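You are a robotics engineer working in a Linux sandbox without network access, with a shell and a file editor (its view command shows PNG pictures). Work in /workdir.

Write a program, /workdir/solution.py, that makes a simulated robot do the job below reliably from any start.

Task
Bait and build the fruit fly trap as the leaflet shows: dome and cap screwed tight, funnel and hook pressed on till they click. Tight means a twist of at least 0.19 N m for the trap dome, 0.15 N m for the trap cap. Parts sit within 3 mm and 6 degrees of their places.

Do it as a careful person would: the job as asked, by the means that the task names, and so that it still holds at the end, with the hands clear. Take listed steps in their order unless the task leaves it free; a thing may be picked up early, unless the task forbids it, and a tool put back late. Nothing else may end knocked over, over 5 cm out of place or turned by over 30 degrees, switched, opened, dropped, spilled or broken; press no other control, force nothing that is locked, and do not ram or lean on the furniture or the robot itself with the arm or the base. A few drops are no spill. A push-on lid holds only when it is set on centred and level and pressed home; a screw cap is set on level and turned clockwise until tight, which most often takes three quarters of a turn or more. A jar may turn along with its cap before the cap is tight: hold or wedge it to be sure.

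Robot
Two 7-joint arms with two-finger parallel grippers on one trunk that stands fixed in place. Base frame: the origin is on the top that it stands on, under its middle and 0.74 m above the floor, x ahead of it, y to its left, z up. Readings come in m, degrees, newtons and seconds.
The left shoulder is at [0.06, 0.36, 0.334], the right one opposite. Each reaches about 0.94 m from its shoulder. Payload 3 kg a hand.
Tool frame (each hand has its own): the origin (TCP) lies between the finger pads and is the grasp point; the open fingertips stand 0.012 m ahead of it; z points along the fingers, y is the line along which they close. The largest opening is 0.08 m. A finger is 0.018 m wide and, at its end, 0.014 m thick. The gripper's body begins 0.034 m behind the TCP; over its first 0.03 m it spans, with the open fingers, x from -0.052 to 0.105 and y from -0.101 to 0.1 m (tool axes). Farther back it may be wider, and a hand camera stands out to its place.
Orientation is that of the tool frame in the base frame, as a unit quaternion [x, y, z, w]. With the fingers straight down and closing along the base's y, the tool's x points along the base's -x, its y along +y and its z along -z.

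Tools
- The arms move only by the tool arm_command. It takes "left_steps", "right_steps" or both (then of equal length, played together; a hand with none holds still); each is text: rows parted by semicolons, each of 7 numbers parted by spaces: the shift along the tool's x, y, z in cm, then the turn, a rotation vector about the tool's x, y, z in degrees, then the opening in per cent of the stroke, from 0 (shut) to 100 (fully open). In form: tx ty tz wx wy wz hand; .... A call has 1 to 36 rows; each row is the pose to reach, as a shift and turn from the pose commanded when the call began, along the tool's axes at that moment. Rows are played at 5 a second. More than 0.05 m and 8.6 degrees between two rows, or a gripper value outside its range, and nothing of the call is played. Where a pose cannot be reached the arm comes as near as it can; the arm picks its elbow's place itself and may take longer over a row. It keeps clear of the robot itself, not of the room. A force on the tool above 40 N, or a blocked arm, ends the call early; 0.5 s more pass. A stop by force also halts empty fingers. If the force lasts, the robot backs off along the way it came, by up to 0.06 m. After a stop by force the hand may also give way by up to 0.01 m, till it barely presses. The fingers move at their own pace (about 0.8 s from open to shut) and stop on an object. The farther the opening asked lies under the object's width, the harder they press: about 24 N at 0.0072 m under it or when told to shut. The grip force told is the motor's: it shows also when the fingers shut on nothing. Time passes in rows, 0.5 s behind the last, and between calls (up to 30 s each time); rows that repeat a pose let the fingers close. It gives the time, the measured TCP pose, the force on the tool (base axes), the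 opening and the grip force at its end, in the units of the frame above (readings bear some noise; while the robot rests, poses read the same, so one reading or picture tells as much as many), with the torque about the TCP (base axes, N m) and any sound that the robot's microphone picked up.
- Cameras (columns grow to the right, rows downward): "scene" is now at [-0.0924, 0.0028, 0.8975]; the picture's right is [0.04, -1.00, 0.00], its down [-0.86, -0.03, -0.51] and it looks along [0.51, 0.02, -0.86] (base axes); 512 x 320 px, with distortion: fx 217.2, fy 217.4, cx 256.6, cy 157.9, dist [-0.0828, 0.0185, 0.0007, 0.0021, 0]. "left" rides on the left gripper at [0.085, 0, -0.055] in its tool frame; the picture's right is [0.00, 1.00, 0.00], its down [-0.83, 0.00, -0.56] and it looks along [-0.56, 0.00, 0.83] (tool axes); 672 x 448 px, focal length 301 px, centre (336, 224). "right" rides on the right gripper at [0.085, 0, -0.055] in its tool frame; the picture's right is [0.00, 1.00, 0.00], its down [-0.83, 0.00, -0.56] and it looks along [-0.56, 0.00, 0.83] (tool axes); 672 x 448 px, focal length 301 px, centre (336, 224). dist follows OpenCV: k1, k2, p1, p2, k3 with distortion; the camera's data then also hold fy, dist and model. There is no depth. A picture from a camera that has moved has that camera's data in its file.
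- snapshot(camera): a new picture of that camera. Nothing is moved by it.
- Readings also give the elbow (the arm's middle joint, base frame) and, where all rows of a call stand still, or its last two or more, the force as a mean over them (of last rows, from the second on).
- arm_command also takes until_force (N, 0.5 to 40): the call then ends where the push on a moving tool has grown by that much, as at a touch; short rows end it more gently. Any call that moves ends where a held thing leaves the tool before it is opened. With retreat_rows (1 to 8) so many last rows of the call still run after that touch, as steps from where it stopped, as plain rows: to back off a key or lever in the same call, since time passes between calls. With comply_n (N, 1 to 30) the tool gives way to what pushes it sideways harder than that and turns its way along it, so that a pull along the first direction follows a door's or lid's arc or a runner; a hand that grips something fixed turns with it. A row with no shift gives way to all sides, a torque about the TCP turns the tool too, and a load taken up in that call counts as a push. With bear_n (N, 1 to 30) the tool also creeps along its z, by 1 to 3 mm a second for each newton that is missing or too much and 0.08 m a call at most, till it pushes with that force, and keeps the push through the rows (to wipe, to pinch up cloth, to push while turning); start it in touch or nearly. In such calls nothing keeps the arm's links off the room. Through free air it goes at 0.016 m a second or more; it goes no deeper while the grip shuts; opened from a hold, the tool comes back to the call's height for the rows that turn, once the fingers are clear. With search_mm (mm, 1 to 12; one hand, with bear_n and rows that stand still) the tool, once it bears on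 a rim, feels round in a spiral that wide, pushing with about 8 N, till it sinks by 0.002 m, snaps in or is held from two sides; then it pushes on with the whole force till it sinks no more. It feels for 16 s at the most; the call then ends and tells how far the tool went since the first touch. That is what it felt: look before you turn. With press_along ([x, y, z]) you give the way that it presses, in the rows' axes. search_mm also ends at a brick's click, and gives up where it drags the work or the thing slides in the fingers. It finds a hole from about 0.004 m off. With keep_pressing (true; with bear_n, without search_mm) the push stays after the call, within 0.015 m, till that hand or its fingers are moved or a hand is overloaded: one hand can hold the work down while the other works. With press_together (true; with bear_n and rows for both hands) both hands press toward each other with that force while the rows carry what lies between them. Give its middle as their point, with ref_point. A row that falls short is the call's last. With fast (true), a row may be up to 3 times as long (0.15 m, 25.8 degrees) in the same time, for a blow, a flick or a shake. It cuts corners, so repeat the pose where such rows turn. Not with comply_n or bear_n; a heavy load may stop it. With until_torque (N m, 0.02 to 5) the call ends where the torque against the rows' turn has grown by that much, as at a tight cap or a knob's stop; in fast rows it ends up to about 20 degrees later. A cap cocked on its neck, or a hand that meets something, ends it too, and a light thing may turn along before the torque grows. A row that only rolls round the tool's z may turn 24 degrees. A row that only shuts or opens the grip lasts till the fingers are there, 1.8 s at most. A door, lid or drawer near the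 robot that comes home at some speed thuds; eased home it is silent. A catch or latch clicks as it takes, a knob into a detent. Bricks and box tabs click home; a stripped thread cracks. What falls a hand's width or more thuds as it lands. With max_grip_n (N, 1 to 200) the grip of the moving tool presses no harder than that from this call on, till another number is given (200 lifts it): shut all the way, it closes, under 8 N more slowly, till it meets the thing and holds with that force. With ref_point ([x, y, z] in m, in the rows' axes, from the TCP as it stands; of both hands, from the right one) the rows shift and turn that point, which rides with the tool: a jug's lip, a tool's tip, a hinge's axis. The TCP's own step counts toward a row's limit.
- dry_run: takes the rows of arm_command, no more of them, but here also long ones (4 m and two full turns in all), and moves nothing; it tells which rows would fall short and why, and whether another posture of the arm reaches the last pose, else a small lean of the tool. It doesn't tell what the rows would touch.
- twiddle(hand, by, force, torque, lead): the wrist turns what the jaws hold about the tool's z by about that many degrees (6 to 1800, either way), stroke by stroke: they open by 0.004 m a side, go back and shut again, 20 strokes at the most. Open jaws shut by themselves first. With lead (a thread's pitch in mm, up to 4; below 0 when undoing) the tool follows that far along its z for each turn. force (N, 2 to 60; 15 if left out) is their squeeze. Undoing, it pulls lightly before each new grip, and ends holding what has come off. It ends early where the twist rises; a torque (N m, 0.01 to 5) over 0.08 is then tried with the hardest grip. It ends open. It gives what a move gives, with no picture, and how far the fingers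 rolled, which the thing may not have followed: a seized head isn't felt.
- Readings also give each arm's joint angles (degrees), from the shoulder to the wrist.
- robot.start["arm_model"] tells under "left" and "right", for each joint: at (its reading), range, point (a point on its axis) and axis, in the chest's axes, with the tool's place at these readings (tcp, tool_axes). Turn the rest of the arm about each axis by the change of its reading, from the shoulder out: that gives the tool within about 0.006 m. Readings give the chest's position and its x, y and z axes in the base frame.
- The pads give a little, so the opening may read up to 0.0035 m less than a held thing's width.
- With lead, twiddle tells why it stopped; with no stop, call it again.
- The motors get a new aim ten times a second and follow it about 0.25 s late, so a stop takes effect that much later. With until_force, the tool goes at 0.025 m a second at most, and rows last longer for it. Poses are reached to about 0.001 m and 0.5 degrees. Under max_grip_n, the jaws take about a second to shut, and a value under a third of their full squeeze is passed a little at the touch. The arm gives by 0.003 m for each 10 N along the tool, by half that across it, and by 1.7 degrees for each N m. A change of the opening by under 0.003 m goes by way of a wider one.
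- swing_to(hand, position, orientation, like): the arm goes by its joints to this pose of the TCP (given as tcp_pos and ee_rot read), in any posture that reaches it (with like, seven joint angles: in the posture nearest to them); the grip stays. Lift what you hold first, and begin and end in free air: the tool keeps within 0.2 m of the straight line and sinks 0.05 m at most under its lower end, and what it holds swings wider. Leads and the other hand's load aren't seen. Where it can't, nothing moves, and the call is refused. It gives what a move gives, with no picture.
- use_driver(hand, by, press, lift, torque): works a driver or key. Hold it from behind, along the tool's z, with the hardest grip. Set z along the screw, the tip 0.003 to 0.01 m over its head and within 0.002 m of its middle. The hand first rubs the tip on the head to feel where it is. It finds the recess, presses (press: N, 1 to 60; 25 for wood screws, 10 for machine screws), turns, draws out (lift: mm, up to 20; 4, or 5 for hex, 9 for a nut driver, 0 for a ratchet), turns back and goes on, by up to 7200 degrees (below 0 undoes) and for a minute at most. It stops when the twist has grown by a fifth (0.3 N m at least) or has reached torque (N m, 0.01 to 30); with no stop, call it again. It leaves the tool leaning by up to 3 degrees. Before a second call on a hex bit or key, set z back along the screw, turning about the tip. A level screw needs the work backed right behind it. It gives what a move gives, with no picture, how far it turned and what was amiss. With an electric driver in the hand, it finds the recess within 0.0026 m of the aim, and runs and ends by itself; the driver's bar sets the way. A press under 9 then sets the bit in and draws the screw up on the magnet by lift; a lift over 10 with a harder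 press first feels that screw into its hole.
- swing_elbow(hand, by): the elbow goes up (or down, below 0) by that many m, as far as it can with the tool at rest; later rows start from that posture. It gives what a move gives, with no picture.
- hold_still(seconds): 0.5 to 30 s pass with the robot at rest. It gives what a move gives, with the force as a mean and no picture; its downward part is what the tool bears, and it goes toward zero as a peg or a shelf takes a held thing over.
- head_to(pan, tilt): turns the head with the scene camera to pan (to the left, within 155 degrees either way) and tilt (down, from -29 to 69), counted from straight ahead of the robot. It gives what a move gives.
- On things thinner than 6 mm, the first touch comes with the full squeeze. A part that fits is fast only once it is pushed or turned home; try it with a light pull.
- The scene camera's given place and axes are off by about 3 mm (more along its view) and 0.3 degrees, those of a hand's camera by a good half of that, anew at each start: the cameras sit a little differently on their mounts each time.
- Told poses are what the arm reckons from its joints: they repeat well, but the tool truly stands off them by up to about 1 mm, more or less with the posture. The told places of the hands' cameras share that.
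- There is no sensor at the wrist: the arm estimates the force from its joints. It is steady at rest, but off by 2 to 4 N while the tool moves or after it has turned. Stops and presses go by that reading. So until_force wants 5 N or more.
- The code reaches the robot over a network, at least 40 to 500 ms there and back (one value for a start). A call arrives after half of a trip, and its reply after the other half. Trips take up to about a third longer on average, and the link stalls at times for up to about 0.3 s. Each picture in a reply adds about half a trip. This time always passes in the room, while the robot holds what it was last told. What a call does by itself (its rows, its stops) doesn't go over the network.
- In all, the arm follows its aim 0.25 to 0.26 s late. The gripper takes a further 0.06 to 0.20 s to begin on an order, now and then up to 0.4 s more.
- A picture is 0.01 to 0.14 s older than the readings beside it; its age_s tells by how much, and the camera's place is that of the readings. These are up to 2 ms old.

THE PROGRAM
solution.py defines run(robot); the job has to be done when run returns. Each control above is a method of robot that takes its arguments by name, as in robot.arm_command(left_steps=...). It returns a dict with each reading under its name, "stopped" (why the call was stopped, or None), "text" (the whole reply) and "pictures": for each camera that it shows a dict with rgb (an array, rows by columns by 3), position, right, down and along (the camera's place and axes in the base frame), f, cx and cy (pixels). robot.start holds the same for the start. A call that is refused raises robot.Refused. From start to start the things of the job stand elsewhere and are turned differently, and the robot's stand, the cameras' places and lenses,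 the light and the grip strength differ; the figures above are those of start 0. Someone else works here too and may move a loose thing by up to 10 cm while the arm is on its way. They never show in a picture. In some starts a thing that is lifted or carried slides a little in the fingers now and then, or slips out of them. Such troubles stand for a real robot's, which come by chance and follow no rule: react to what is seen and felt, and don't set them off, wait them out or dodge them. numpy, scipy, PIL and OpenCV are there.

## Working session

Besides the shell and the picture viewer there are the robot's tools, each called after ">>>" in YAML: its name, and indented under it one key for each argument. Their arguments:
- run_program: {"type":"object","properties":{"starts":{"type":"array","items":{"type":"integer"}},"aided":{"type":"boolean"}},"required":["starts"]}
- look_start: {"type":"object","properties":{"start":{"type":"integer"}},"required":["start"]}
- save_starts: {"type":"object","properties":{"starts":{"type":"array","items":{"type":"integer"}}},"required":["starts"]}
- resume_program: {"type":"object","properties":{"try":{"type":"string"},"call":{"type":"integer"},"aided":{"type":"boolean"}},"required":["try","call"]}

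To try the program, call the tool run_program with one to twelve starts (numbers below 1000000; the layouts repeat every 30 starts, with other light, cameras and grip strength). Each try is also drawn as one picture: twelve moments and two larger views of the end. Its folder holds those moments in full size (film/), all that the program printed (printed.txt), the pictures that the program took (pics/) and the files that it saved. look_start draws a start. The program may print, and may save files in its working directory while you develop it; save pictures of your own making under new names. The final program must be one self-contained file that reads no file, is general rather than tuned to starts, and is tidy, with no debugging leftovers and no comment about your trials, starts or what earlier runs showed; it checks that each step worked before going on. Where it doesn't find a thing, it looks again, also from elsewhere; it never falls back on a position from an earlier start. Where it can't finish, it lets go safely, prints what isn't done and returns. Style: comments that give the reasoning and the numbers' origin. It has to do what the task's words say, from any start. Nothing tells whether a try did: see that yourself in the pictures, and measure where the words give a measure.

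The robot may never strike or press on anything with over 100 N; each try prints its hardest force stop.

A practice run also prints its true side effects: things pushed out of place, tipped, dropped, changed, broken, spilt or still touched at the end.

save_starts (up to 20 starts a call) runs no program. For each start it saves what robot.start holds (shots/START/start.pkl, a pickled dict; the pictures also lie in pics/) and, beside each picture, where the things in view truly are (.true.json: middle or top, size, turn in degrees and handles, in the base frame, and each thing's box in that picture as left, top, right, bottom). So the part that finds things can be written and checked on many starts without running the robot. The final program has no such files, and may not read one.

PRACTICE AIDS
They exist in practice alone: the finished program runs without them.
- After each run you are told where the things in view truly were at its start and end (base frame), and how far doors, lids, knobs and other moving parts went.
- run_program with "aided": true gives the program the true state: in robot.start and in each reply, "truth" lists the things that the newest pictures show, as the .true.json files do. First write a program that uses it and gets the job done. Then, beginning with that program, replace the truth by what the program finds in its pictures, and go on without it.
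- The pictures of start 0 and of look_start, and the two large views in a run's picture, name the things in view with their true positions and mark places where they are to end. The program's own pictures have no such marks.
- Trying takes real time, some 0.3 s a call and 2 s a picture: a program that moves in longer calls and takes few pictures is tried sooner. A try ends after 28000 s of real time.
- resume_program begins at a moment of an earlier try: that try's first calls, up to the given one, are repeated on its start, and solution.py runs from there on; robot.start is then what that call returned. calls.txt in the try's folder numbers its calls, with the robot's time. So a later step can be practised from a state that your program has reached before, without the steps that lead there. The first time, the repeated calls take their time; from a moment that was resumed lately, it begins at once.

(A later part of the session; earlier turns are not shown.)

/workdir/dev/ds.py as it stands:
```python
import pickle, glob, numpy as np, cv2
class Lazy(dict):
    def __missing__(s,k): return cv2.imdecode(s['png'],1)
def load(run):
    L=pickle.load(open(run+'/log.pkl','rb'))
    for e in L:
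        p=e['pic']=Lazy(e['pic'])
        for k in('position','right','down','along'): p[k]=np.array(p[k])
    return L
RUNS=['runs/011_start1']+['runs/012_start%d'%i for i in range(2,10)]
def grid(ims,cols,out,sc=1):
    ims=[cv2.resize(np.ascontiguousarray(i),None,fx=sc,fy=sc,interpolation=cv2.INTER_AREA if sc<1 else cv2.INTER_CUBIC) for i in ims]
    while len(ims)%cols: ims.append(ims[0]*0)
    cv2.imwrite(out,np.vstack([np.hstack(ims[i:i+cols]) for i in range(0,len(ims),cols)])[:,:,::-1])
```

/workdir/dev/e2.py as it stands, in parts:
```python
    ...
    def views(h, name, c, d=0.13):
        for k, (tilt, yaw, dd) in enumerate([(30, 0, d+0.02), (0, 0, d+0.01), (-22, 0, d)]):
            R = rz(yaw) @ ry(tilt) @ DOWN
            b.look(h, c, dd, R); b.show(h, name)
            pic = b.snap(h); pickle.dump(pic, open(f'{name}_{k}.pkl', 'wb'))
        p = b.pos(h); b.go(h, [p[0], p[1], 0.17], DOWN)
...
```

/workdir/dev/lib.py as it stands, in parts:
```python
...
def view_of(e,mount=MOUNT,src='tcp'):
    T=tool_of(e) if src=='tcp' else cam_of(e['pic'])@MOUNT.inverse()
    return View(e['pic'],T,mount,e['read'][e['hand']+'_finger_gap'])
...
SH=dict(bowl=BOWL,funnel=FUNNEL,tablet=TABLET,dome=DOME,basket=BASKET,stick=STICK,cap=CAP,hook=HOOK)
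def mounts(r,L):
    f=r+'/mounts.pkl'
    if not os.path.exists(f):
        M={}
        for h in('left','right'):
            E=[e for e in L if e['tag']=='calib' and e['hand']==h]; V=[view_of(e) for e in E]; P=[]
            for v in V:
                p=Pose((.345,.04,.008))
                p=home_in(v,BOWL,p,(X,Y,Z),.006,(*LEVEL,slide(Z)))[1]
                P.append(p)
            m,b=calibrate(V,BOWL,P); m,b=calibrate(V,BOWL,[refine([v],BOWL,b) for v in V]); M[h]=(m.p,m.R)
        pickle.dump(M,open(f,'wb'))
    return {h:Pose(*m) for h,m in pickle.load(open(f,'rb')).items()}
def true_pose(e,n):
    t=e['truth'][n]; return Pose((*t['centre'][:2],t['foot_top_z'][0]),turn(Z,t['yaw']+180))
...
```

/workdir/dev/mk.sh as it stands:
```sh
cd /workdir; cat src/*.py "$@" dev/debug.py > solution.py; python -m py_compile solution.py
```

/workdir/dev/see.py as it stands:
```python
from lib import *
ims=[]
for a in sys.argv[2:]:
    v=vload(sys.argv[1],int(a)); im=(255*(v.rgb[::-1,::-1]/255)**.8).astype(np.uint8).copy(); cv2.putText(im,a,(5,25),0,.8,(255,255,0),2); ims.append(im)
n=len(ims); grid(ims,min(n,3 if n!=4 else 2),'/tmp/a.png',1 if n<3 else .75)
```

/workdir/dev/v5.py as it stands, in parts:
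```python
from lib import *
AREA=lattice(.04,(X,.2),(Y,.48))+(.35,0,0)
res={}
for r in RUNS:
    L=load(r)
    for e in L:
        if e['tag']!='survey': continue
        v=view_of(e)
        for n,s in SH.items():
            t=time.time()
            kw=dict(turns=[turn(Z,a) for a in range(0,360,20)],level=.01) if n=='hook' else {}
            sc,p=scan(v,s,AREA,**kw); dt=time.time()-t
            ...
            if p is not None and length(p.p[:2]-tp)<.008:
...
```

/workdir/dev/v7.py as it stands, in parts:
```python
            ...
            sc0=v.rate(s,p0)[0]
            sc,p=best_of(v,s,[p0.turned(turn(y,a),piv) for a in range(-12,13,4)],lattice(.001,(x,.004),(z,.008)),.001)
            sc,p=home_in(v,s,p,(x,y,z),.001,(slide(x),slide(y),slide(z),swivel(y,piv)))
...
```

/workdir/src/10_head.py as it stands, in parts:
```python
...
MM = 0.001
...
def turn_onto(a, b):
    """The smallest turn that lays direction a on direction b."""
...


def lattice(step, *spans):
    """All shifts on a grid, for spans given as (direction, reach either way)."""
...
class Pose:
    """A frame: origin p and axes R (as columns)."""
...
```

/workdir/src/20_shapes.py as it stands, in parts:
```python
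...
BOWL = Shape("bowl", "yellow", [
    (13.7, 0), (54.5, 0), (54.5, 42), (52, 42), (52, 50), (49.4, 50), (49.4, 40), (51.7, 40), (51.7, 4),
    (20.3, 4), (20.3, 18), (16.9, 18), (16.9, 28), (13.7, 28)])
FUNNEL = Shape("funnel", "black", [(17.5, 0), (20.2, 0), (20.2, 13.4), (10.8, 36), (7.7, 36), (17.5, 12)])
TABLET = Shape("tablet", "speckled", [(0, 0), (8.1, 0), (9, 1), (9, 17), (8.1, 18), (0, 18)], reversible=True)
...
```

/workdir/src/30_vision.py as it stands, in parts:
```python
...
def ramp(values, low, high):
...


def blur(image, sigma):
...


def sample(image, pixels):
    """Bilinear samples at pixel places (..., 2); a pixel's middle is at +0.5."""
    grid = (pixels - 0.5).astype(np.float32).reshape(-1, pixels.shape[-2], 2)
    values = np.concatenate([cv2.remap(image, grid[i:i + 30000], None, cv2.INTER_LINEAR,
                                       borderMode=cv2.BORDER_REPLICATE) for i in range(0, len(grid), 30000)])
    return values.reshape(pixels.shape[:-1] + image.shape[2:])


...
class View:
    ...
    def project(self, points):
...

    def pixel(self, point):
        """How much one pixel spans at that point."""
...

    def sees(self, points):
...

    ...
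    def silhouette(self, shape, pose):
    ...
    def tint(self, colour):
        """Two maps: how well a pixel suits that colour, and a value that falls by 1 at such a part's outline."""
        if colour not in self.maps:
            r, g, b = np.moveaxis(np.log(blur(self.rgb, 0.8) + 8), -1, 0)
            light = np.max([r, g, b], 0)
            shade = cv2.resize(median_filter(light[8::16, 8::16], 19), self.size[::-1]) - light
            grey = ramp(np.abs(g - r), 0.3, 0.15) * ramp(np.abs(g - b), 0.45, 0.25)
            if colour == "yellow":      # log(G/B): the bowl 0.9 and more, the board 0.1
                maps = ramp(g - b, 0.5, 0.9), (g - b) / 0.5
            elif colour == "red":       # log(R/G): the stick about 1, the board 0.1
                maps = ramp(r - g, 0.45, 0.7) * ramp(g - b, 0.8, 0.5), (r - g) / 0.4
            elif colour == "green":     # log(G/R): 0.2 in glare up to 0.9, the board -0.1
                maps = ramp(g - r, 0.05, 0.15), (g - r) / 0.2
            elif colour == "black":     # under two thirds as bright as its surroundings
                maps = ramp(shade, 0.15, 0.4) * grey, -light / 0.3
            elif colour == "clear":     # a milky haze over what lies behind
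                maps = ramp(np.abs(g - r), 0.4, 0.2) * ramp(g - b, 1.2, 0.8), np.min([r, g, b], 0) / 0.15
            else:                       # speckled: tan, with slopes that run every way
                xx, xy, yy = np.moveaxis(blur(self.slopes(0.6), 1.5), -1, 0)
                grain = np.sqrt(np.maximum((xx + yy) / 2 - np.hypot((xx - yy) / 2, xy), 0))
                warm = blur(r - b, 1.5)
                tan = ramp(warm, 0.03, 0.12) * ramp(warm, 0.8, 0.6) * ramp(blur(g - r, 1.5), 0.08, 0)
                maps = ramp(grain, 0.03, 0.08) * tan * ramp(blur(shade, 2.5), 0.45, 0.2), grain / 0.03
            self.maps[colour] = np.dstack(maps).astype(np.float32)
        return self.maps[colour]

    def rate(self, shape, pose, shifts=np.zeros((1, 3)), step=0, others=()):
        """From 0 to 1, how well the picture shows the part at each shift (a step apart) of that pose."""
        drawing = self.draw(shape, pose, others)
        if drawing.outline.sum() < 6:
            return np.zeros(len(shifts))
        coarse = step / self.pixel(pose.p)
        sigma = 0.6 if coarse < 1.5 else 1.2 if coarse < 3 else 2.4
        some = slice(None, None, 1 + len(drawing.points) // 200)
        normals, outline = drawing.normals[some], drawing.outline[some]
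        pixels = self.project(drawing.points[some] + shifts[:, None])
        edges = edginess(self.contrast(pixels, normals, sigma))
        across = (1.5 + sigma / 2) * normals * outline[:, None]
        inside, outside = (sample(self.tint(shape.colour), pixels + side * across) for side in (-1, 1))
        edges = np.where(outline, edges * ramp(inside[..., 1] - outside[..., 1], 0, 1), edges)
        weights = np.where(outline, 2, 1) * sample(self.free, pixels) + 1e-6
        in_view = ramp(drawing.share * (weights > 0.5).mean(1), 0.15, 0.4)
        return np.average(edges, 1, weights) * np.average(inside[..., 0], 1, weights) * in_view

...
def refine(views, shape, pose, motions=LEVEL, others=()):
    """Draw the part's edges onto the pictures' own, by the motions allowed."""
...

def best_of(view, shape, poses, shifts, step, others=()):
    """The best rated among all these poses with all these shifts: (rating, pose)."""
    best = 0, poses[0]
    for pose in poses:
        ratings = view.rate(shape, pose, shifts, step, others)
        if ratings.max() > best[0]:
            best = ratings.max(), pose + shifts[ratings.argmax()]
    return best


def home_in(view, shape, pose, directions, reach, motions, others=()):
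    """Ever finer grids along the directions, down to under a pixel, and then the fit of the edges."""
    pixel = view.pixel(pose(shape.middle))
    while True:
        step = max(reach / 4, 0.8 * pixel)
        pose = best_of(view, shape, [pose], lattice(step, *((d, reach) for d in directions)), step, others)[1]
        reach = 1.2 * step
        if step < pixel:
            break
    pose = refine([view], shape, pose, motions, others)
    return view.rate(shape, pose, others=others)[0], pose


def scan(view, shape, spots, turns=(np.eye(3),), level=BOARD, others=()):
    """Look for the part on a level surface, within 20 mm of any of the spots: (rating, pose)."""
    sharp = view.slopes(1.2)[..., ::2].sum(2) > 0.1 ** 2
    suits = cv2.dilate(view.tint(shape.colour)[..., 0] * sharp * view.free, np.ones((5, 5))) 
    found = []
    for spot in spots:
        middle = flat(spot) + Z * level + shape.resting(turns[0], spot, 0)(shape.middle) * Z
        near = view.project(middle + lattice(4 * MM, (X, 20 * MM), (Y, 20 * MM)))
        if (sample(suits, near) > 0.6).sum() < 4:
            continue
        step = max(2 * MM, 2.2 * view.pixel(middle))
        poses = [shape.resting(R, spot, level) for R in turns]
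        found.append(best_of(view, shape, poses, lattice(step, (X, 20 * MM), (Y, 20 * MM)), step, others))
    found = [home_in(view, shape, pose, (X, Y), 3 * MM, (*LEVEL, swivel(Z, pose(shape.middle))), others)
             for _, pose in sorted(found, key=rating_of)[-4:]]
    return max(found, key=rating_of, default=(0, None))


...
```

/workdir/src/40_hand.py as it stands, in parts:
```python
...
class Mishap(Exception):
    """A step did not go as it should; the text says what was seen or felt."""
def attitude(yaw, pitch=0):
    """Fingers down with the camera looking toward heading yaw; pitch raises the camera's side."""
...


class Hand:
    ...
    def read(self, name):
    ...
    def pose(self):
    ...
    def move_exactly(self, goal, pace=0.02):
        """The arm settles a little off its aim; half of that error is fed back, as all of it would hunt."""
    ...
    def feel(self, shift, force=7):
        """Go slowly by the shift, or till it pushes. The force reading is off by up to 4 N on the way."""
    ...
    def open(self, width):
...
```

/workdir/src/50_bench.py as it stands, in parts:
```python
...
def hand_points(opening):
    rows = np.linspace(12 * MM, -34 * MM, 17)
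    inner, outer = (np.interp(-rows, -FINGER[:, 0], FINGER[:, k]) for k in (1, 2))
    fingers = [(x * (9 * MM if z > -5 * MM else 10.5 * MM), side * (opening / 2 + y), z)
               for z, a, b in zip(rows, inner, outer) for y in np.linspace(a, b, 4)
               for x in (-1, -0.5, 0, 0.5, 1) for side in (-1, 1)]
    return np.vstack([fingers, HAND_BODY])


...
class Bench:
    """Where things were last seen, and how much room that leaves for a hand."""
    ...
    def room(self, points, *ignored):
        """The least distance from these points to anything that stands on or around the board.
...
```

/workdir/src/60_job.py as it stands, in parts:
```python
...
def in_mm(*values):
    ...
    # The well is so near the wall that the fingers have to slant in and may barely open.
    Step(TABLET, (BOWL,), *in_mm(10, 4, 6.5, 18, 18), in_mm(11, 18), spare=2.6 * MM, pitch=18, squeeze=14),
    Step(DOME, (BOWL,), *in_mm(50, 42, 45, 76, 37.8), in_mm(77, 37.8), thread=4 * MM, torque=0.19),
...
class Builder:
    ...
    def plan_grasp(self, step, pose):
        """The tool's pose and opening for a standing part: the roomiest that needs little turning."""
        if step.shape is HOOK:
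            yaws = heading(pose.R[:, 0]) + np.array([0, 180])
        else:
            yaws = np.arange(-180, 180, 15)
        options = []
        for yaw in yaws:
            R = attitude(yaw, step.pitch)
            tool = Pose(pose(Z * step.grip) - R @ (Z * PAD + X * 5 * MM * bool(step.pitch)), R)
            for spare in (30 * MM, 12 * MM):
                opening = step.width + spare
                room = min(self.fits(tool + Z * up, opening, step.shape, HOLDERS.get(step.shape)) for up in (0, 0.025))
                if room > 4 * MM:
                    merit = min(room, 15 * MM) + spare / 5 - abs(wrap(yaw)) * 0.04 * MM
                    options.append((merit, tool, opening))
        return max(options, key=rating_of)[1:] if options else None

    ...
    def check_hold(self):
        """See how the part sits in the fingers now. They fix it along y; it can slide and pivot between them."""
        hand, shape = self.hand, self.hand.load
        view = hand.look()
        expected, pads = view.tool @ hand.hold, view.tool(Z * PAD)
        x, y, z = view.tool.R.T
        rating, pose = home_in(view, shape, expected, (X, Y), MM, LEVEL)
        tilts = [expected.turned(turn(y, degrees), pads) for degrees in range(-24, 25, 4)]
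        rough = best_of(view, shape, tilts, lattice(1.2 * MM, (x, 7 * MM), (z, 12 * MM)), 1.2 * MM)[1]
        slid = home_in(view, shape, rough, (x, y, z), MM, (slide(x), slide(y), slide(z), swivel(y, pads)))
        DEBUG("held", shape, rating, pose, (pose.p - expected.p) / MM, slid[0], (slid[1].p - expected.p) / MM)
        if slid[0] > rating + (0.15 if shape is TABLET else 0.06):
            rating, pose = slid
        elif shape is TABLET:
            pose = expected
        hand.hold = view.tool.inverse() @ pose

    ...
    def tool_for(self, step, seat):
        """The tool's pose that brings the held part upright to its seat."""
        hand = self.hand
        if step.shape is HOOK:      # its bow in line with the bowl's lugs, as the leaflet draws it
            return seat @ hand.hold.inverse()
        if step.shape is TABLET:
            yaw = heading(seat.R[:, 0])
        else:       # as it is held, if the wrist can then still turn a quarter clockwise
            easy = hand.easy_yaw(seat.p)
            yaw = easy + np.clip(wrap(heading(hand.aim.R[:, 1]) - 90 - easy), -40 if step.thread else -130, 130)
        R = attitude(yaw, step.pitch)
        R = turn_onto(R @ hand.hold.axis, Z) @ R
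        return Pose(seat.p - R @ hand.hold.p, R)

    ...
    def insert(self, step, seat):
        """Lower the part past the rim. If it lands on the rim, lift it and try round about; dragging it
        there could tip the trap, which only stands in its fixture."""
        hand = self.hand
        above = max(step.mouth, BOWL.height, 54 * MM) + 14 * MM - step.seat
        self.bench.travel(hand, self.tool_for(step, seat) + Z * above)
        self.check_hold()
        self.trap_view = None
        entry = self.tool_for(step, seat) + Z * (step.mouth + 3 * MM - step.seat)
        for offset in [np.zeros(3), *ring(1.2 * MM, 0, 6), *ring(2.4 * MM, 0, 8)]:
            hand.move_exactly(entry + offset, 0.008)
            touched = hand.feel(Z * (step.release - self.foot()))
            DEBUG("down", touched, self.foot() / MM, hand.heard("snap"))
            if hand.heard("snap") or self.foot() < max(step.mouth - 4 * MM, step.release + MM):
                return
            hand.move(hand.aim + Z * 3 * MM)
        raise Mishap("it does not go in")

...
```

View /tmp/a.png

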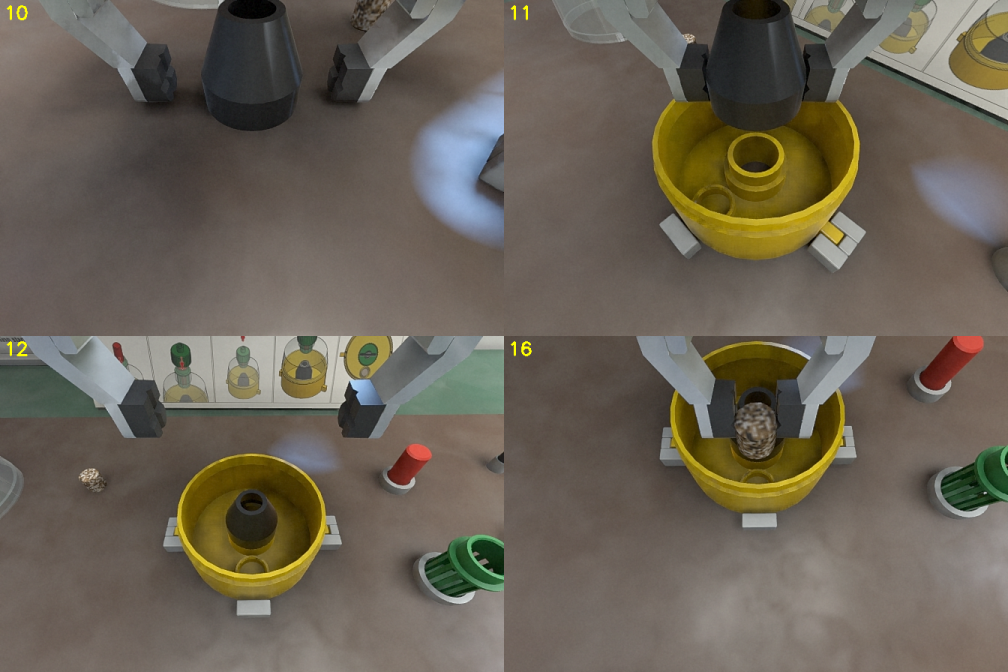

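```bash
cd /workdir && cat > dev/v9.py <<'EOF'
from lib import *
b=Bench(Pose((.345,.04,.008))); b.things[FUNNEL]=Pose((.345,.04,.026))
for grip in (13,15,17):
  for pitch in (12,15,18,21):
    R=attitude(0,pitch); out=[]
    for fz in(.0155,.02,.03,.04):
        foot=np.array([.309,.04,fz]); T=Pose(foot-R[:,2]*(grip+4)*MM,R); P=T(hand_points(.0206))
        out.append((round(b.room(P,FUNNEL)*1000,1),round(b.room(P,BOWL)*1000,1)))
    print(grip,pitch,np.array(out).T.tolist())
A=[]
for r in RUNS:
    for e in load(r):
        if e['tag']=='survey':
            v=view_of(e); lg=np.log(blur(v.rgb,1)+8); m=cv2.erode((1-v.free),np.ones((21,21)),borderValue=0)>0
            f=np.median(lg[m]-lg[m].mean(1,keepdims=True),0); P=lattice(.01,(X,.17),(Y,.44))+(.345,.04,.008); P=P[v.sees(P)]; q=sample(lg,v.project(P)); bd=np.median(q-q.mean(1,keepdims=True),0)
            n='funnel' if e['hand']=='left' else 'hook'; m=cv2.erode(v.silhouette(SH[n],true_pose(e,n)),np.ones((3,3)))>0; k=np.median(lg[m]-lg[m].mean(1,keepdims=True),0)
            A.append([*f,*bd,*k,*(k-f),*(k-bd)])
np.set_printoptions(precision=3); print(np.mean(A,0).reshape(-1,3),np.std(A,0).reshape(-1,3))
EOF
python dev/v9.py
```

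```text
13 12 [[-0.8, -1.2, -1.5, -0.5], [0.7, 3.8, 6.5, 8.4]]
13 15 [[-1.2, -1.2, -0.5, 0.2], [1.0, 2.8, 5.8, 8.2]]
13 18 [[-0.8, -0.2, 1.0, 0.5], [-1.6, 2.4, 5.2, 7.8]]
13 21 [[0.8, 0.8, 2.0, 0.5], [-0.2, 1.2, 4.5, 7.7]]
15 12 [[-0.9, -1.2, -0.8, -0.5], [1.5, 4.8, 6.3, 9.0]]
15 15 [[-1.2, -1.0, 0.5, 0.2], [1.7, 3.8, 5.8, 8.5]]
15 18 [[-0.2, 0.2, 1.8, 0.8], [0.2, 3.0, 5.0, 8.1]]
15 21 [[0.8, 1.8, 2.7, 1.0], [0.8, 2.3, 4.3, 7.6]]
17 12 [[-1.2, -1.2, -0.5, 0.2], [3.4, 4.4, 6.5, 9.3]]
17 15 [[-1.0, -0.5, 1.0, 0.8], [3.1, 3.3, 5.9, 8.7]]
17 18 [[0.2, 1.2, 2.3, 1.2], [2.0, 2.5, 5.0, 8.3]]
17 21 [[1.8, 2.5, 3.2, 1.8], [1.1, 1.5, 4.3, 7.9]]
[[-0.045  0.008  0.036]
 [ 0.098 -0.002 -0.094]
 [ 0.005  0.004 -0.012]
 [ 0.05  -0.005 -0.048]
 [-0.093  0.005  0.082]] [[0.024 0.008 0.02 ]
 [0.022 0.008 0.021]
 [0.027 0.009 0.025]
 [0.024 0.003 0.021]
 [0.012 0.002 0.011]]
```

```bash
cd /workdir && python - <<'EOF'
s=open('src/30_vision.py').read()
s=s.replace('''            shade = cv2.resize(median_filter(light[8::16, 8::16], 19), self.size[::-1]) - light
''','')
s=s.replace('''# under two thirds as bright as its surroundings
                maps = ramp(shade, 0.15, 0.4) * grey, -light / 0.3''','''# darker or, where it shines, at least greyer than its surroundings
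                vivid = light + 1.5 * blur(light - np.min([r, g, b], 0), 0.8)
                maps = ramp(shade(vivid), 0.1, 0.3) * grey, -vivid / 0.25''')
s=s.replace("ramp(blur(shade, 2.5)","ramp(blur(shade(light), 2.5)")
s=s.replace('''def sample(image''','''def shade(image):
    """How far each pixel lies under the median of the 300 pixels round it."""
    return cv2.resize(median_filter(image[8::16, 8::16], 19), image.shape[::-1]) - image


def sample(image''')
open('src/30_vision.py','w').write(s)
s=open('src/50_bench.py').read()
s=s.replace("(x * (9 * MM if z > -5 * MM else 10.5 * MM), side","(x * 9.5 * MM, side")
open('src/50_bench.py','w').write(s)
s=open('src/60_job.py').read()
s=s.replace("in_mm(10, 4, 6.5, 18, 18), in_mm(11, 18), spare=2.6 * MM, pitch=18","in_mm(10, 4, 7.5, 18.5, 18), in_mm(11, 18), spare=2.6 * MM, pitch=20").replace("X * 5 * MM * bool","X * 6.5 * MM * bool")
s=s.replace("        R = turn_onto(R @ hand.hold.axis, Z) @ R\n","        if step.shape is not TABLET:\n            R = turn_onto(R @ hand.hold.axis, Z) @ R\n")
s=s.replace('''        for offset in [np.zeros(3)''','''        hand.move_exactly(self.tool_for(step, seat) + Z * above)
        if hand.feel(entry.p - hand.aim.p, 9):
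            raise Mishap("it meets something over its place")
        for offset in [np.zeros(3)''')
s=s.replace("slid[0], (slid[1].p - expected.p) / MM)","slid[0], (slid[1].p - expected.p) / MM, slid[1].tilt)")
open('src/60_job.py','w').write(s)
EOF
dev/mk.sh; echo 'for d in $(ls -d /workdir/runs/$(ls /workdir/runs | tail -1 | cut -c1-3)_*); do echo == $(basename $d); grep -E "${1:-.}" $d/debug.txt | grep -vE "^ +(File|~|\^)" | cut -c1-${2:-190}; done' > dev/dbg.sh; chmod +x dev/dbg.sh
```

```text
(no output)
```

>>> run_program:
  starts: [7]
  aided: true

```text
start 7: the program ran to its end; ended at 473 s after 275 calls; force stops 0; side effects: none; picture: runs/017_start7/film.png
truly, at the start (base frame, m): lure basket middle [0.305, -0.11, 0.033], turned -90.0 degrees; lure stick middle [0.405, -0.11, 0.031], turned -90.0 degrees; entry funnel middle [0.305, 0.2, 0.026], turned -90.0 degrees; trap dome middle [0.385, 0.33, 0.052], turned -90.0 degrees; trap cap middle [0.325, -0.21, 0.027], turned -90.0 degrees; hanging hook middle [0.425, -0.23, 0.051], turned -90.0 degrees; fly trap leaflet middle [0.639, 0.03, 0.133], turned -89.0 degrees
truly, at the end (base frame, m): yeast tablet middle [0.308, 0.041, 0.021], turned -77.0 degrees; lure basket middle [0.345, 0.04, 0.125], turned -90.0 degrees; entry funnel middle [0.345, 0.041, 0.044], turned -90.0 degrees; trap dome middle [0.345, 0.041, 0.094], turned 0.0 degrees; trap cap middle [0.345, 0.041, 0.148], turned -91.0 degrees; hanging hook middle [0.345, 0.041, 0.198], turned -1.0 degrees; folded orange t-shirt middle [0.343, 0.658, 0.029], turned -89.0 degrees; folded orange t-shirt middle [0.337, 0.663, 0.01], turned -91.0 degrees; orange t-shirt middle [0.643, 0.674, 0.05], its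 own corners (two of the hem, then the upper outer ends) [[0.74, 0.632, 0.006], [0.709, 0.65, 0.005], [0.74, 0.714, 0.034], [0.739, 0.7, 0.008]], the middle of its top edge [0.587, 0.695, 0.085], 12% lying open; laundry tub middle [0.639, 0.68, 0.04], turned -90.0 degrees
```

```bash
cd /workdir; dev/dbg.sh
```

```text
== 017_start7
16 v4 49s well 1.20 0.66
25 v7 72s well -1.60 0.62
25 v7 72s guide bowl 0.77 [345.1  40.3   8. ] ERR[0.  0.3 0. ]
28 v8 78s over funnel 0.72 [304.5 200.4   8. ] ERR[-0.5  0.4 -0. ]
31 v9 80s over funnel 0.65 [304.5 200.    8. ] ERR[-0.5 -0.   0. ]
34 v10 86s at funnel 0.56 [304.3 200.2   8. ] ERR[-0.7  0.2  0. ] False
38 v11 94s held funnel 0.71 [345.5  40.8  76.6] ERR[ 0.5  0.8 -1.4] [0.4 0.7 0. ] 0.65 [0.2 0.4 0.3] 0.16
43 v11 102s down False 18.20 False
44 v11 104s press 17.10 True
50 v12 112s verify funnel 0.33 [344.9  40.4  26.8] tilt 1 ERR[-0.6  0.5  0.8] [-0.1  0.2  0.8] 1.33
50 v12 112s guide bowl 0.80 [344.8  40.6   8. ] ERR[-0.2  0.6 -0. ]
53 v13 117s over tablet 0.71 [404.4 200.2   8. ] ERR[-0.6  0.2  0. ]
56 v14 120s over tablet 0.72 [404.5 200.3   8. ] ERR[-0.5  0.3  0. ]
62 v15 127s at tablet 0.64 [404.2 200.6   8. ] ERR[-0.8  0.6  0. ] False
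66 v16 134s held tablet 0.30 [309.6  41.1  76.4] ERR[-1.4  0.1  0.4] [ 0.2 -0.   0. ] 0.36 [ 2.2 -0.6 -0.6] 22.41
77 v16 150s down False 7.51 False
83 v17 157s verify tablet 0.37 [311.4  40.3   3.9] tilt 1 ERR[ 1.4 -0.9 -8.1] [ 2.6 -1.3 -8.1] 1.01
88 v18 169s guide bowl 0.54 [346.5  41.1   8. ] ERR[ 1.5  0.2 -0. ]
91 v19 173s over dome 0.58 [385.8 330.3   8. ] ERR[ 0.8  0.3 -0.1]
95 v20 179s at dome 0.48 [385.6 330.7   8. ] ERR[ 0.6  0.7 -0.1] False
99 v21 188s held dome 0.39 [345.9  40.8  75.6] ERR[ 1.2 -0.  -0.5] [ 0.1 -0.2  0. ] 0.38 [ 0.3 -0.2  0. ] 0.24
107 v21 197s down False 45.10 False
111 v21 204s screw 90 0.07 [ 0.  -0.2  2.1]
117 v21 216s screw 180 -0.06 [-1.1 -2.4  1.4]
123 v21 229s screw 270 0.43 [-2.  -1.9  2.5]
129 v21 240s screw 295 0.55 [ 0.3 -3.4  0. ]
135 v22 247s verify dome 0.59 [346.   41.   50.5] ERR[1.  0.  0.4] [-0.5 -0.2  0.5] 0.10
135 v22 247s guide dome 0.60 [346.3  41.   50. ] ERR[ 1.3  0.1 -0.1]
138 v23 251s over basket 0.67 [ 305.7 -110.2    8. ] ERR[ 0.7 -0.2  0. ]
144 v24 258s at basket 0.76 [ 305.3 -110.     8. ] ERR[0.3 0.  0. ] False
148 v25 266s held basket 0.81 [346.1  40.9 151.8] ERR[-0.1  0.  -0.2] [0.1 0.  0. ] 0.80 [ 0.8  0.2 -0.7] 0.44
155 v25 277s down False 93.50 False
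161 v26 284s verify basket 0.60 [348.9  41.1  99.3] tilt 2 ERR[ 2.1 -0.1 -0.7] [ 2.6  0.  -0.7] 2.04
161 v26 284s guide basket 0.60 [348.4  41.1 100. ] tilt 2 ERR[ 1.6 -0.1  0. ]
164 v27 289s over stick 0.50 [ 405.9 -109.9    8. ] ERR[ 0.9  0.1 -0.5]
170 v28 296s at stick 0.57 [ 405.3 -109.3    8. ] ERR[ 0.3  0.7 -0.5] False
174 v29 304s held stick 0.41 [345.3  41.4 162.9] ERR[0.2 0.5 0.4] ttilt 1 [-0.1  0.1  0. ] 0.56 [  9.2  -2.  -10.7] 16.76
181 v29 314s down True 127.05 False
187 v30 322s verify stick 0.77 [347.7  39.3 105.2] tilt 2 ERR[ 1.8 -0.4  0.7] [ 0.9 -1.3  1.2] 2.31
187 v30 322s guide dome 0.67 [346.2  40.8  50. ] ERR[ 1.6 -0.1 -0.1]
187 v30 322s guide basket 0.55 [347.3  41.2 100. ] tilt 1 ERR[ 1.8 -0.1  0. ]
190 v31 326s over cap 0.73 [ 325.8 -209.9    8. ] ERR[0.8 0.1 0. ]
196 v32 335s at cap 0.47 [ 324.8 -209.6    8. ] ERR[-0.2  0.4  0. ] False
201 v33 344s held cap 0.54 [346.1  40.6 153.9] ERR[ 0.1  0.6 -0.1] [0.1 0.1 0. ] 0.68 [ 1.3  0.1 -0.7] 0.12
211 v33 356s down False 124.95 False
215 v33 364s screw 90 0.08 [-2.2 -2.5  5.5]
221 v33 376s screw 180 0.08 [ 0.4 -1.5  0.8]
227 v33 388s screw 270 0.21 [-0.4 -1.8  3.7]
233 v33 400s screw 360 0.21 [-2.2 -2.7  2.3]
239 v34 409s verify cap 0.79 [346.4  40.8 128.9] ERR[ 1.3 -0.1 -0.1] [-0.4  0.   0.9] 0.42
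243 v35 419s guide cap 0.79 [345.3  41.2 128. ] ERR[ 0.3  0.2 -1. ]
246 v36 425s over hook 0.83 [ 425.4 -228.8   10. ] ERR[ 0.4  1.2 -0.3]
251 v37 432s at hook 0.79 [ 425.2 -229.3   10. ] ERR[ 0.2  0.7 -0.3] False
256 v38 442s held hook 0.67 [344.2  40.9 180.7] ERR[ 0.1  0.6 -0.5] [-0.3 -0.5  0. ] 0.71 [-0.8 -0.5  0. ] 1.44
265 v38 453s down False 148.51 True
266 v38 455s press 148.71 False
273 v39 467s verify hook 0.59 [346.2  40.9 156. ] ERR[ 0.8 -0.1 -1.2] [ 1.  -0.4  0. ] 0.58
```

```bash
cd /workdir && python dev/see.py 017_start7 12 17 26 29 33 38
```

```text
(no output)
```

View /tmp/a.png

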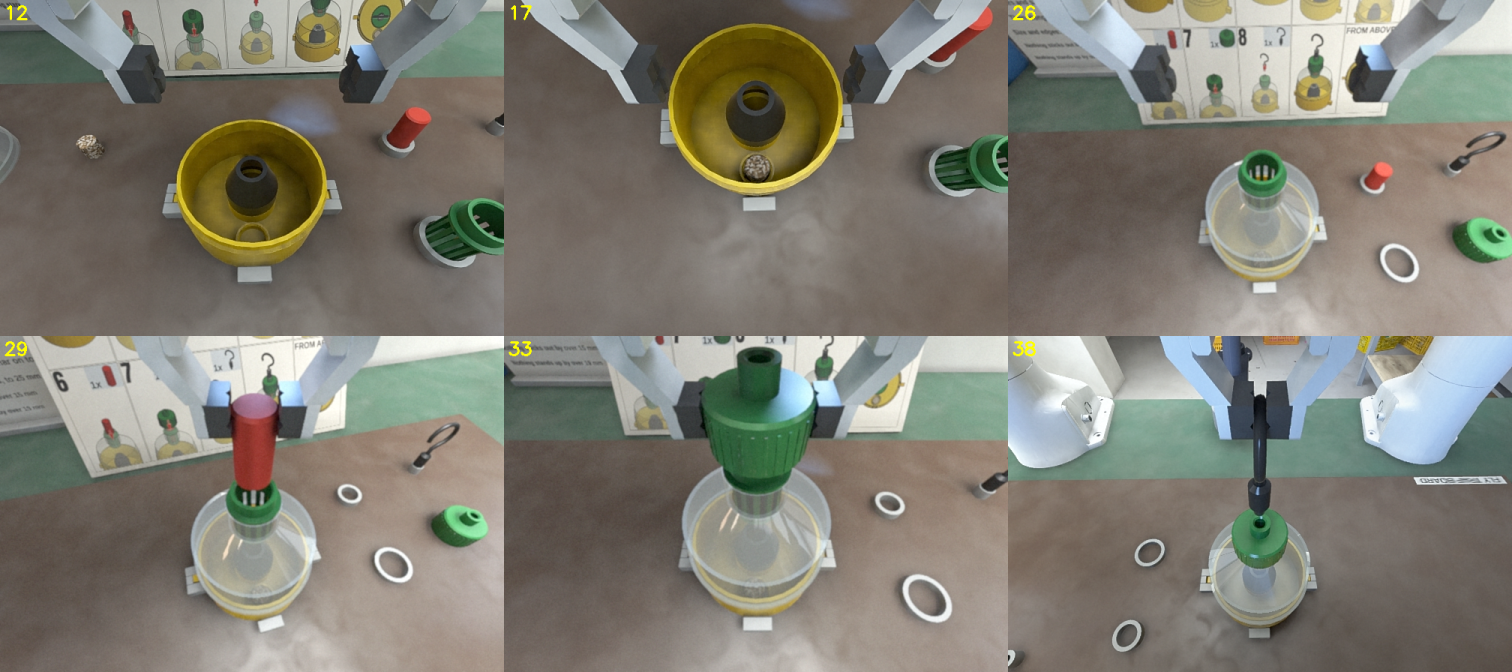

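```bash
cd /workdir && python - <<'EOF'
s=open('src/30_vision.py').read()
s=s.replace("edges * ramp(inside[..., 1] - outside[..., 1], 0, 1), edges)","edges * ramp(inside[..., 1] - outside[..., 1], -0.7, 0.7).clip(0.4), edges)")
s=s.replace("        return np.average(edges, 1, weights) * np.average(inside[..., 0], 1, weights) * in_view","        # A third of a glossy part may mirror the window and lose its colour.\n        return np.average(edges, 1, weights) * ramp(np.average(inside[..., 0], 1, weights), 0.1, 0.65) * in_view")
s=s.replace("grey = ramp(np.abs(g - r), 0.3, 0.15) * ramp(np.abs(g - b), 0.45, 0.25)","grey = ramp(np.abs(g - r), 0.35, 0.2) * ramp(g - b, 0.9, 0.6)")
s=s.replace("ramp(r - g, 0.45, 0.7) * ramp","ramp(r - g, 0.3, 0.55) * ramp")
s=s.replace('''def best_of(view, shape,''','''def rate(views, shape, pose, shifts=np.zeros((1, 3)), step=0, others=()):
    return np.mean([view.rate(shape, pose, shifts, step, others) for view in views], 0)


def best_of(views, shape,''').replace("ratings = view.rate(shape, pose, shifts, step, others)","ratings = rate(views, shape, pose, shifts, step, others)")
s=s.replace("def home_in(view, shape","def home_in(views, shape").replace("    pixel = view.pixel(pose(shape.middle))","    pixel = views[0].pixel(pose(shape.middle))").replace("pose = best_of(view, shape, [pose]","pose = best_of(views, shape, [pose]").replace("refine([view], shape, pose, motions, others)\n    return view.rate(shape, pose, others=others)[0], pose","refine(views, shape, pose, motions, others)\n    return rate(views, shape, pose, others=others)[0], pose")
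s=s.replace("found.append(best_of(view, shape","found.append(best_of([view], shape").replace("[home_in(view, shape","[home_in([view], shape")
open('src/30_vision.py','w').write(s)
s=open('dev/v5.py').read()
s=s.replace("AREA=lattice(.04,(X,.2),(Y,.48))+(.35,0,0)","AREA=lattice(.04,(X,.16),(Y,.44))+(.345,.04,0)").replace("for r in RUNS:","for r in RUNS[int(sys.argv[1])::2]:").replace("range(0,360,20)","range(0,360,24)")
open('dev/v5.py','w').write(s)
for f in('dev/v7.py','dev/lib.py'):
    s=open(f).read().replace("best_of(v,","best_of([v],").replace("home_in(v,","home_in([v],"); open(f,'w').write(s)
EOF
export OMP_NUM_THREADS=1; (python dev/v5.py 0 > /tmp/o0 &  python dev/v5.py 1 > /tmp/o1; wait); cat /tmp/o0 /tmp/o1 | sort;  python dev/v7.py | awk 'NR>1'
```

```text
basket 4 [0.78 0.8  0.83] [(0.31, 0.33, -0.21), (0.31, 0.33, -0.2), (0.32, 0.32, -0.21)] 0.25
basket 5 [0.82 0.82 0.85] [(0.31, 0.33, -0.21), (0.31, 0.33, -0.21), (0.31, 0.33, -0.21)] 0.31
bowl 10 [0.8  0.8  0.86] [(0.22, 0.36, 0.06), (0.23, 0.36, 0.02), (0.26, 0.36, 0.06)] 0.61
bowl 8 [0.82 0.83 0.88] [(0.22, 0.36, 0.02), (0.22, 0.36, 0.06), (0.23, 0.36, 0.06)] 0.55
cap 4 [0.72 0.79 0.87] [(0.36, 0.31, -0.1), (0.38, 0.3, -0.11), (0.38, 0.31, -0.11)] 0.25
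cap 5 [0.79 0.81 0.92] [(0.39, 0.31, -0.11), (0.39, 0.31, -0.1), (0.4, 0.31, -0.11)] 0.29
dome 4 [0.58 0.64 0.67] [(0.26, 0.35, -0.01), (0.33, 0.35, -0.01), (0.33, 0.35, -0.0)] 0.63
dome 5 [0.59 0.61 0.71] [(0.26, 0.35, -0.02), (0.29, 0.35, -0.01), (0.35, 0.35, -0.01)] 0.73
funnel 4 [0.93 0.94 0.97] [(0.27, 0.31, -0.11), (0.28, 0.43, -0.24), (0.3, 0.43, -0.24)] 0.37
funnel 5 [0.94 0.96 0.96] [(0.28, 0.44, -0.22), (0.29, 0.43, -0.24), (0.3, 0.44, -0.23)] 0.42
hook 4 [0.69 0.81 0.82] [(0.43, 0.39, -0.0), (0.46, 0.53, 0.26), (0.53, 0.53, 0.25)] 5.98
hook 5 [0.8  0.81 0.85] [(0.42, 0.53, 0.24), (0.43, 0.39, 0.09), (0.48, 0.53, 0.24)] 5.93
stick 4 [0.87 0.89 0.91] [(0.11, 0.45, 0.49), (0.11, 0.46, 0.5)] 0.07
stick 5 [0.87 0.88 0.91] [(0.09, 0.37, 0.49), (0.09, 0.44, 0.5), (0.11, 0.44, 0.5)] 0.08
tablet 4 [0.71 0.78 0.81] [(0.24, 0.3, 0.19), (0.24, 0.4, -0.11), (0.25, 0.4, -0.12)] 0.12
tablet 5 [0.71 0.73 0.83] [(0.2, 0.41, -0.11), (0.22, 0.4, -0.11), (0.26, 0.41, -0.12)] 0.14
funnel 8
[ 0.78 -0.01  0.47  0.81 -0.42  0.2   0.7   0.81 -0.15  0.01  0.02 -0.19  0.73  0.8   0.17  0.01 -0.07 -0.14]
[0.02 0.44 0.44 0.03 0.32 0.44 0.07 0.03 0.44 0.21 0.27 0.25 0.06 0.03 0.45 0.22 0.25 0.27]
[0.75 0.76 0.62 0.74 0.63 0.76]
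tablet 9
[ 0.68  0.02  0.27  0.71 -0.23  0.26  0.52  0.58 -0.94 -0.2   1.09  2.55  0.62  0.6   0.97 -0.07 -0.87  0.98]
[0.05 0.39 0.33 0.05 0.33 0.5  0.08 0.07 1.04 0.23 1.02 7.19 0.13 0.16 1.04 0.22 2.01 7.85]
[0.59 0.6  0.39 0.46 0.32 0.26]
dome 9
[ 0.6   0.12 -0.05  0.48  0.18  0.08  0.48  0.51 -0.42 -0.02  0.25 -0.07  0.39  0.39 -0.39  0.02  0.22 -0.03]
[0.02 0.39 0.23 0.02 0.22 0.35 0.04 0.03 0.65 0.16 0.28 0.17 0.04 0.04 0.66 0.15 0.3  0.15]
[0.56 0.45 0.41 0.47 0.33 0.35]
basket 9
[ 0.77  0.28 -0.13  0.67 -0.43  0.11  0.7   0.78  0.32  0.12  0.45 -0.17  0.72  0.79  0.19  0.11  0.56 -0.21]
[0.02 0.54 0.4  0.02 0.32 0.35 0.09 0.03 0.64 0.23 0.33 0.28 0.09 0.03 0.69 0.23 0.31 0.31]
[0.72 0.63 0.51 0.74 0.52 0.76]
stick 9
[ 0.74  0.21  0.14  0.64 -0.3   0.04  0.76  0.88 -1.2   0.17  0.65  0.08  0.77  0.86 -0.66  0.16  0.43  0.45]
[0.02 0.32 0.41 0.03 0.3  0.42 0.1  0.02 0.47 0.53 0.28 0.12 0.09 0.03 0.49 0.51 0.19 0.23]
[0.7  0.57 0.58 0.85 0.62 0.81]
cap 9
[ 0.76  0.22 -0.16  0.73 -0.56  0.09  0.62  0.77 -0.72  0.    0.39 -0.28  0.66  0.78 -0.49  0.02  0.42 -0.13]
[0.03 0.45 0.31 0.07 0.2  0.35 0.08 0.05 0.73 0.22 0.24 0.24 0.07 0.04 0.73 0.21 0.24 0.28]
[0.71 0.6  0.47 0.68 0.54 0.72]
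hook 8
[ 0.82  0.02  0.3   0.76 -0.01  0.51  0.74  0.79 -0.9   0.15  0.7   0.1   0.75  0.81 -0.53  0.19  0.14 -0.24]
[0.02 0.18 0.36 0.02 0.18 0.37 0.1  0.03 0.59 0.3  0.69 0.47 0.11 0.04 0.7  0.35 0.78 0.38]
[0.79 0.73 0.48 0.72 0.48 0.71]
```

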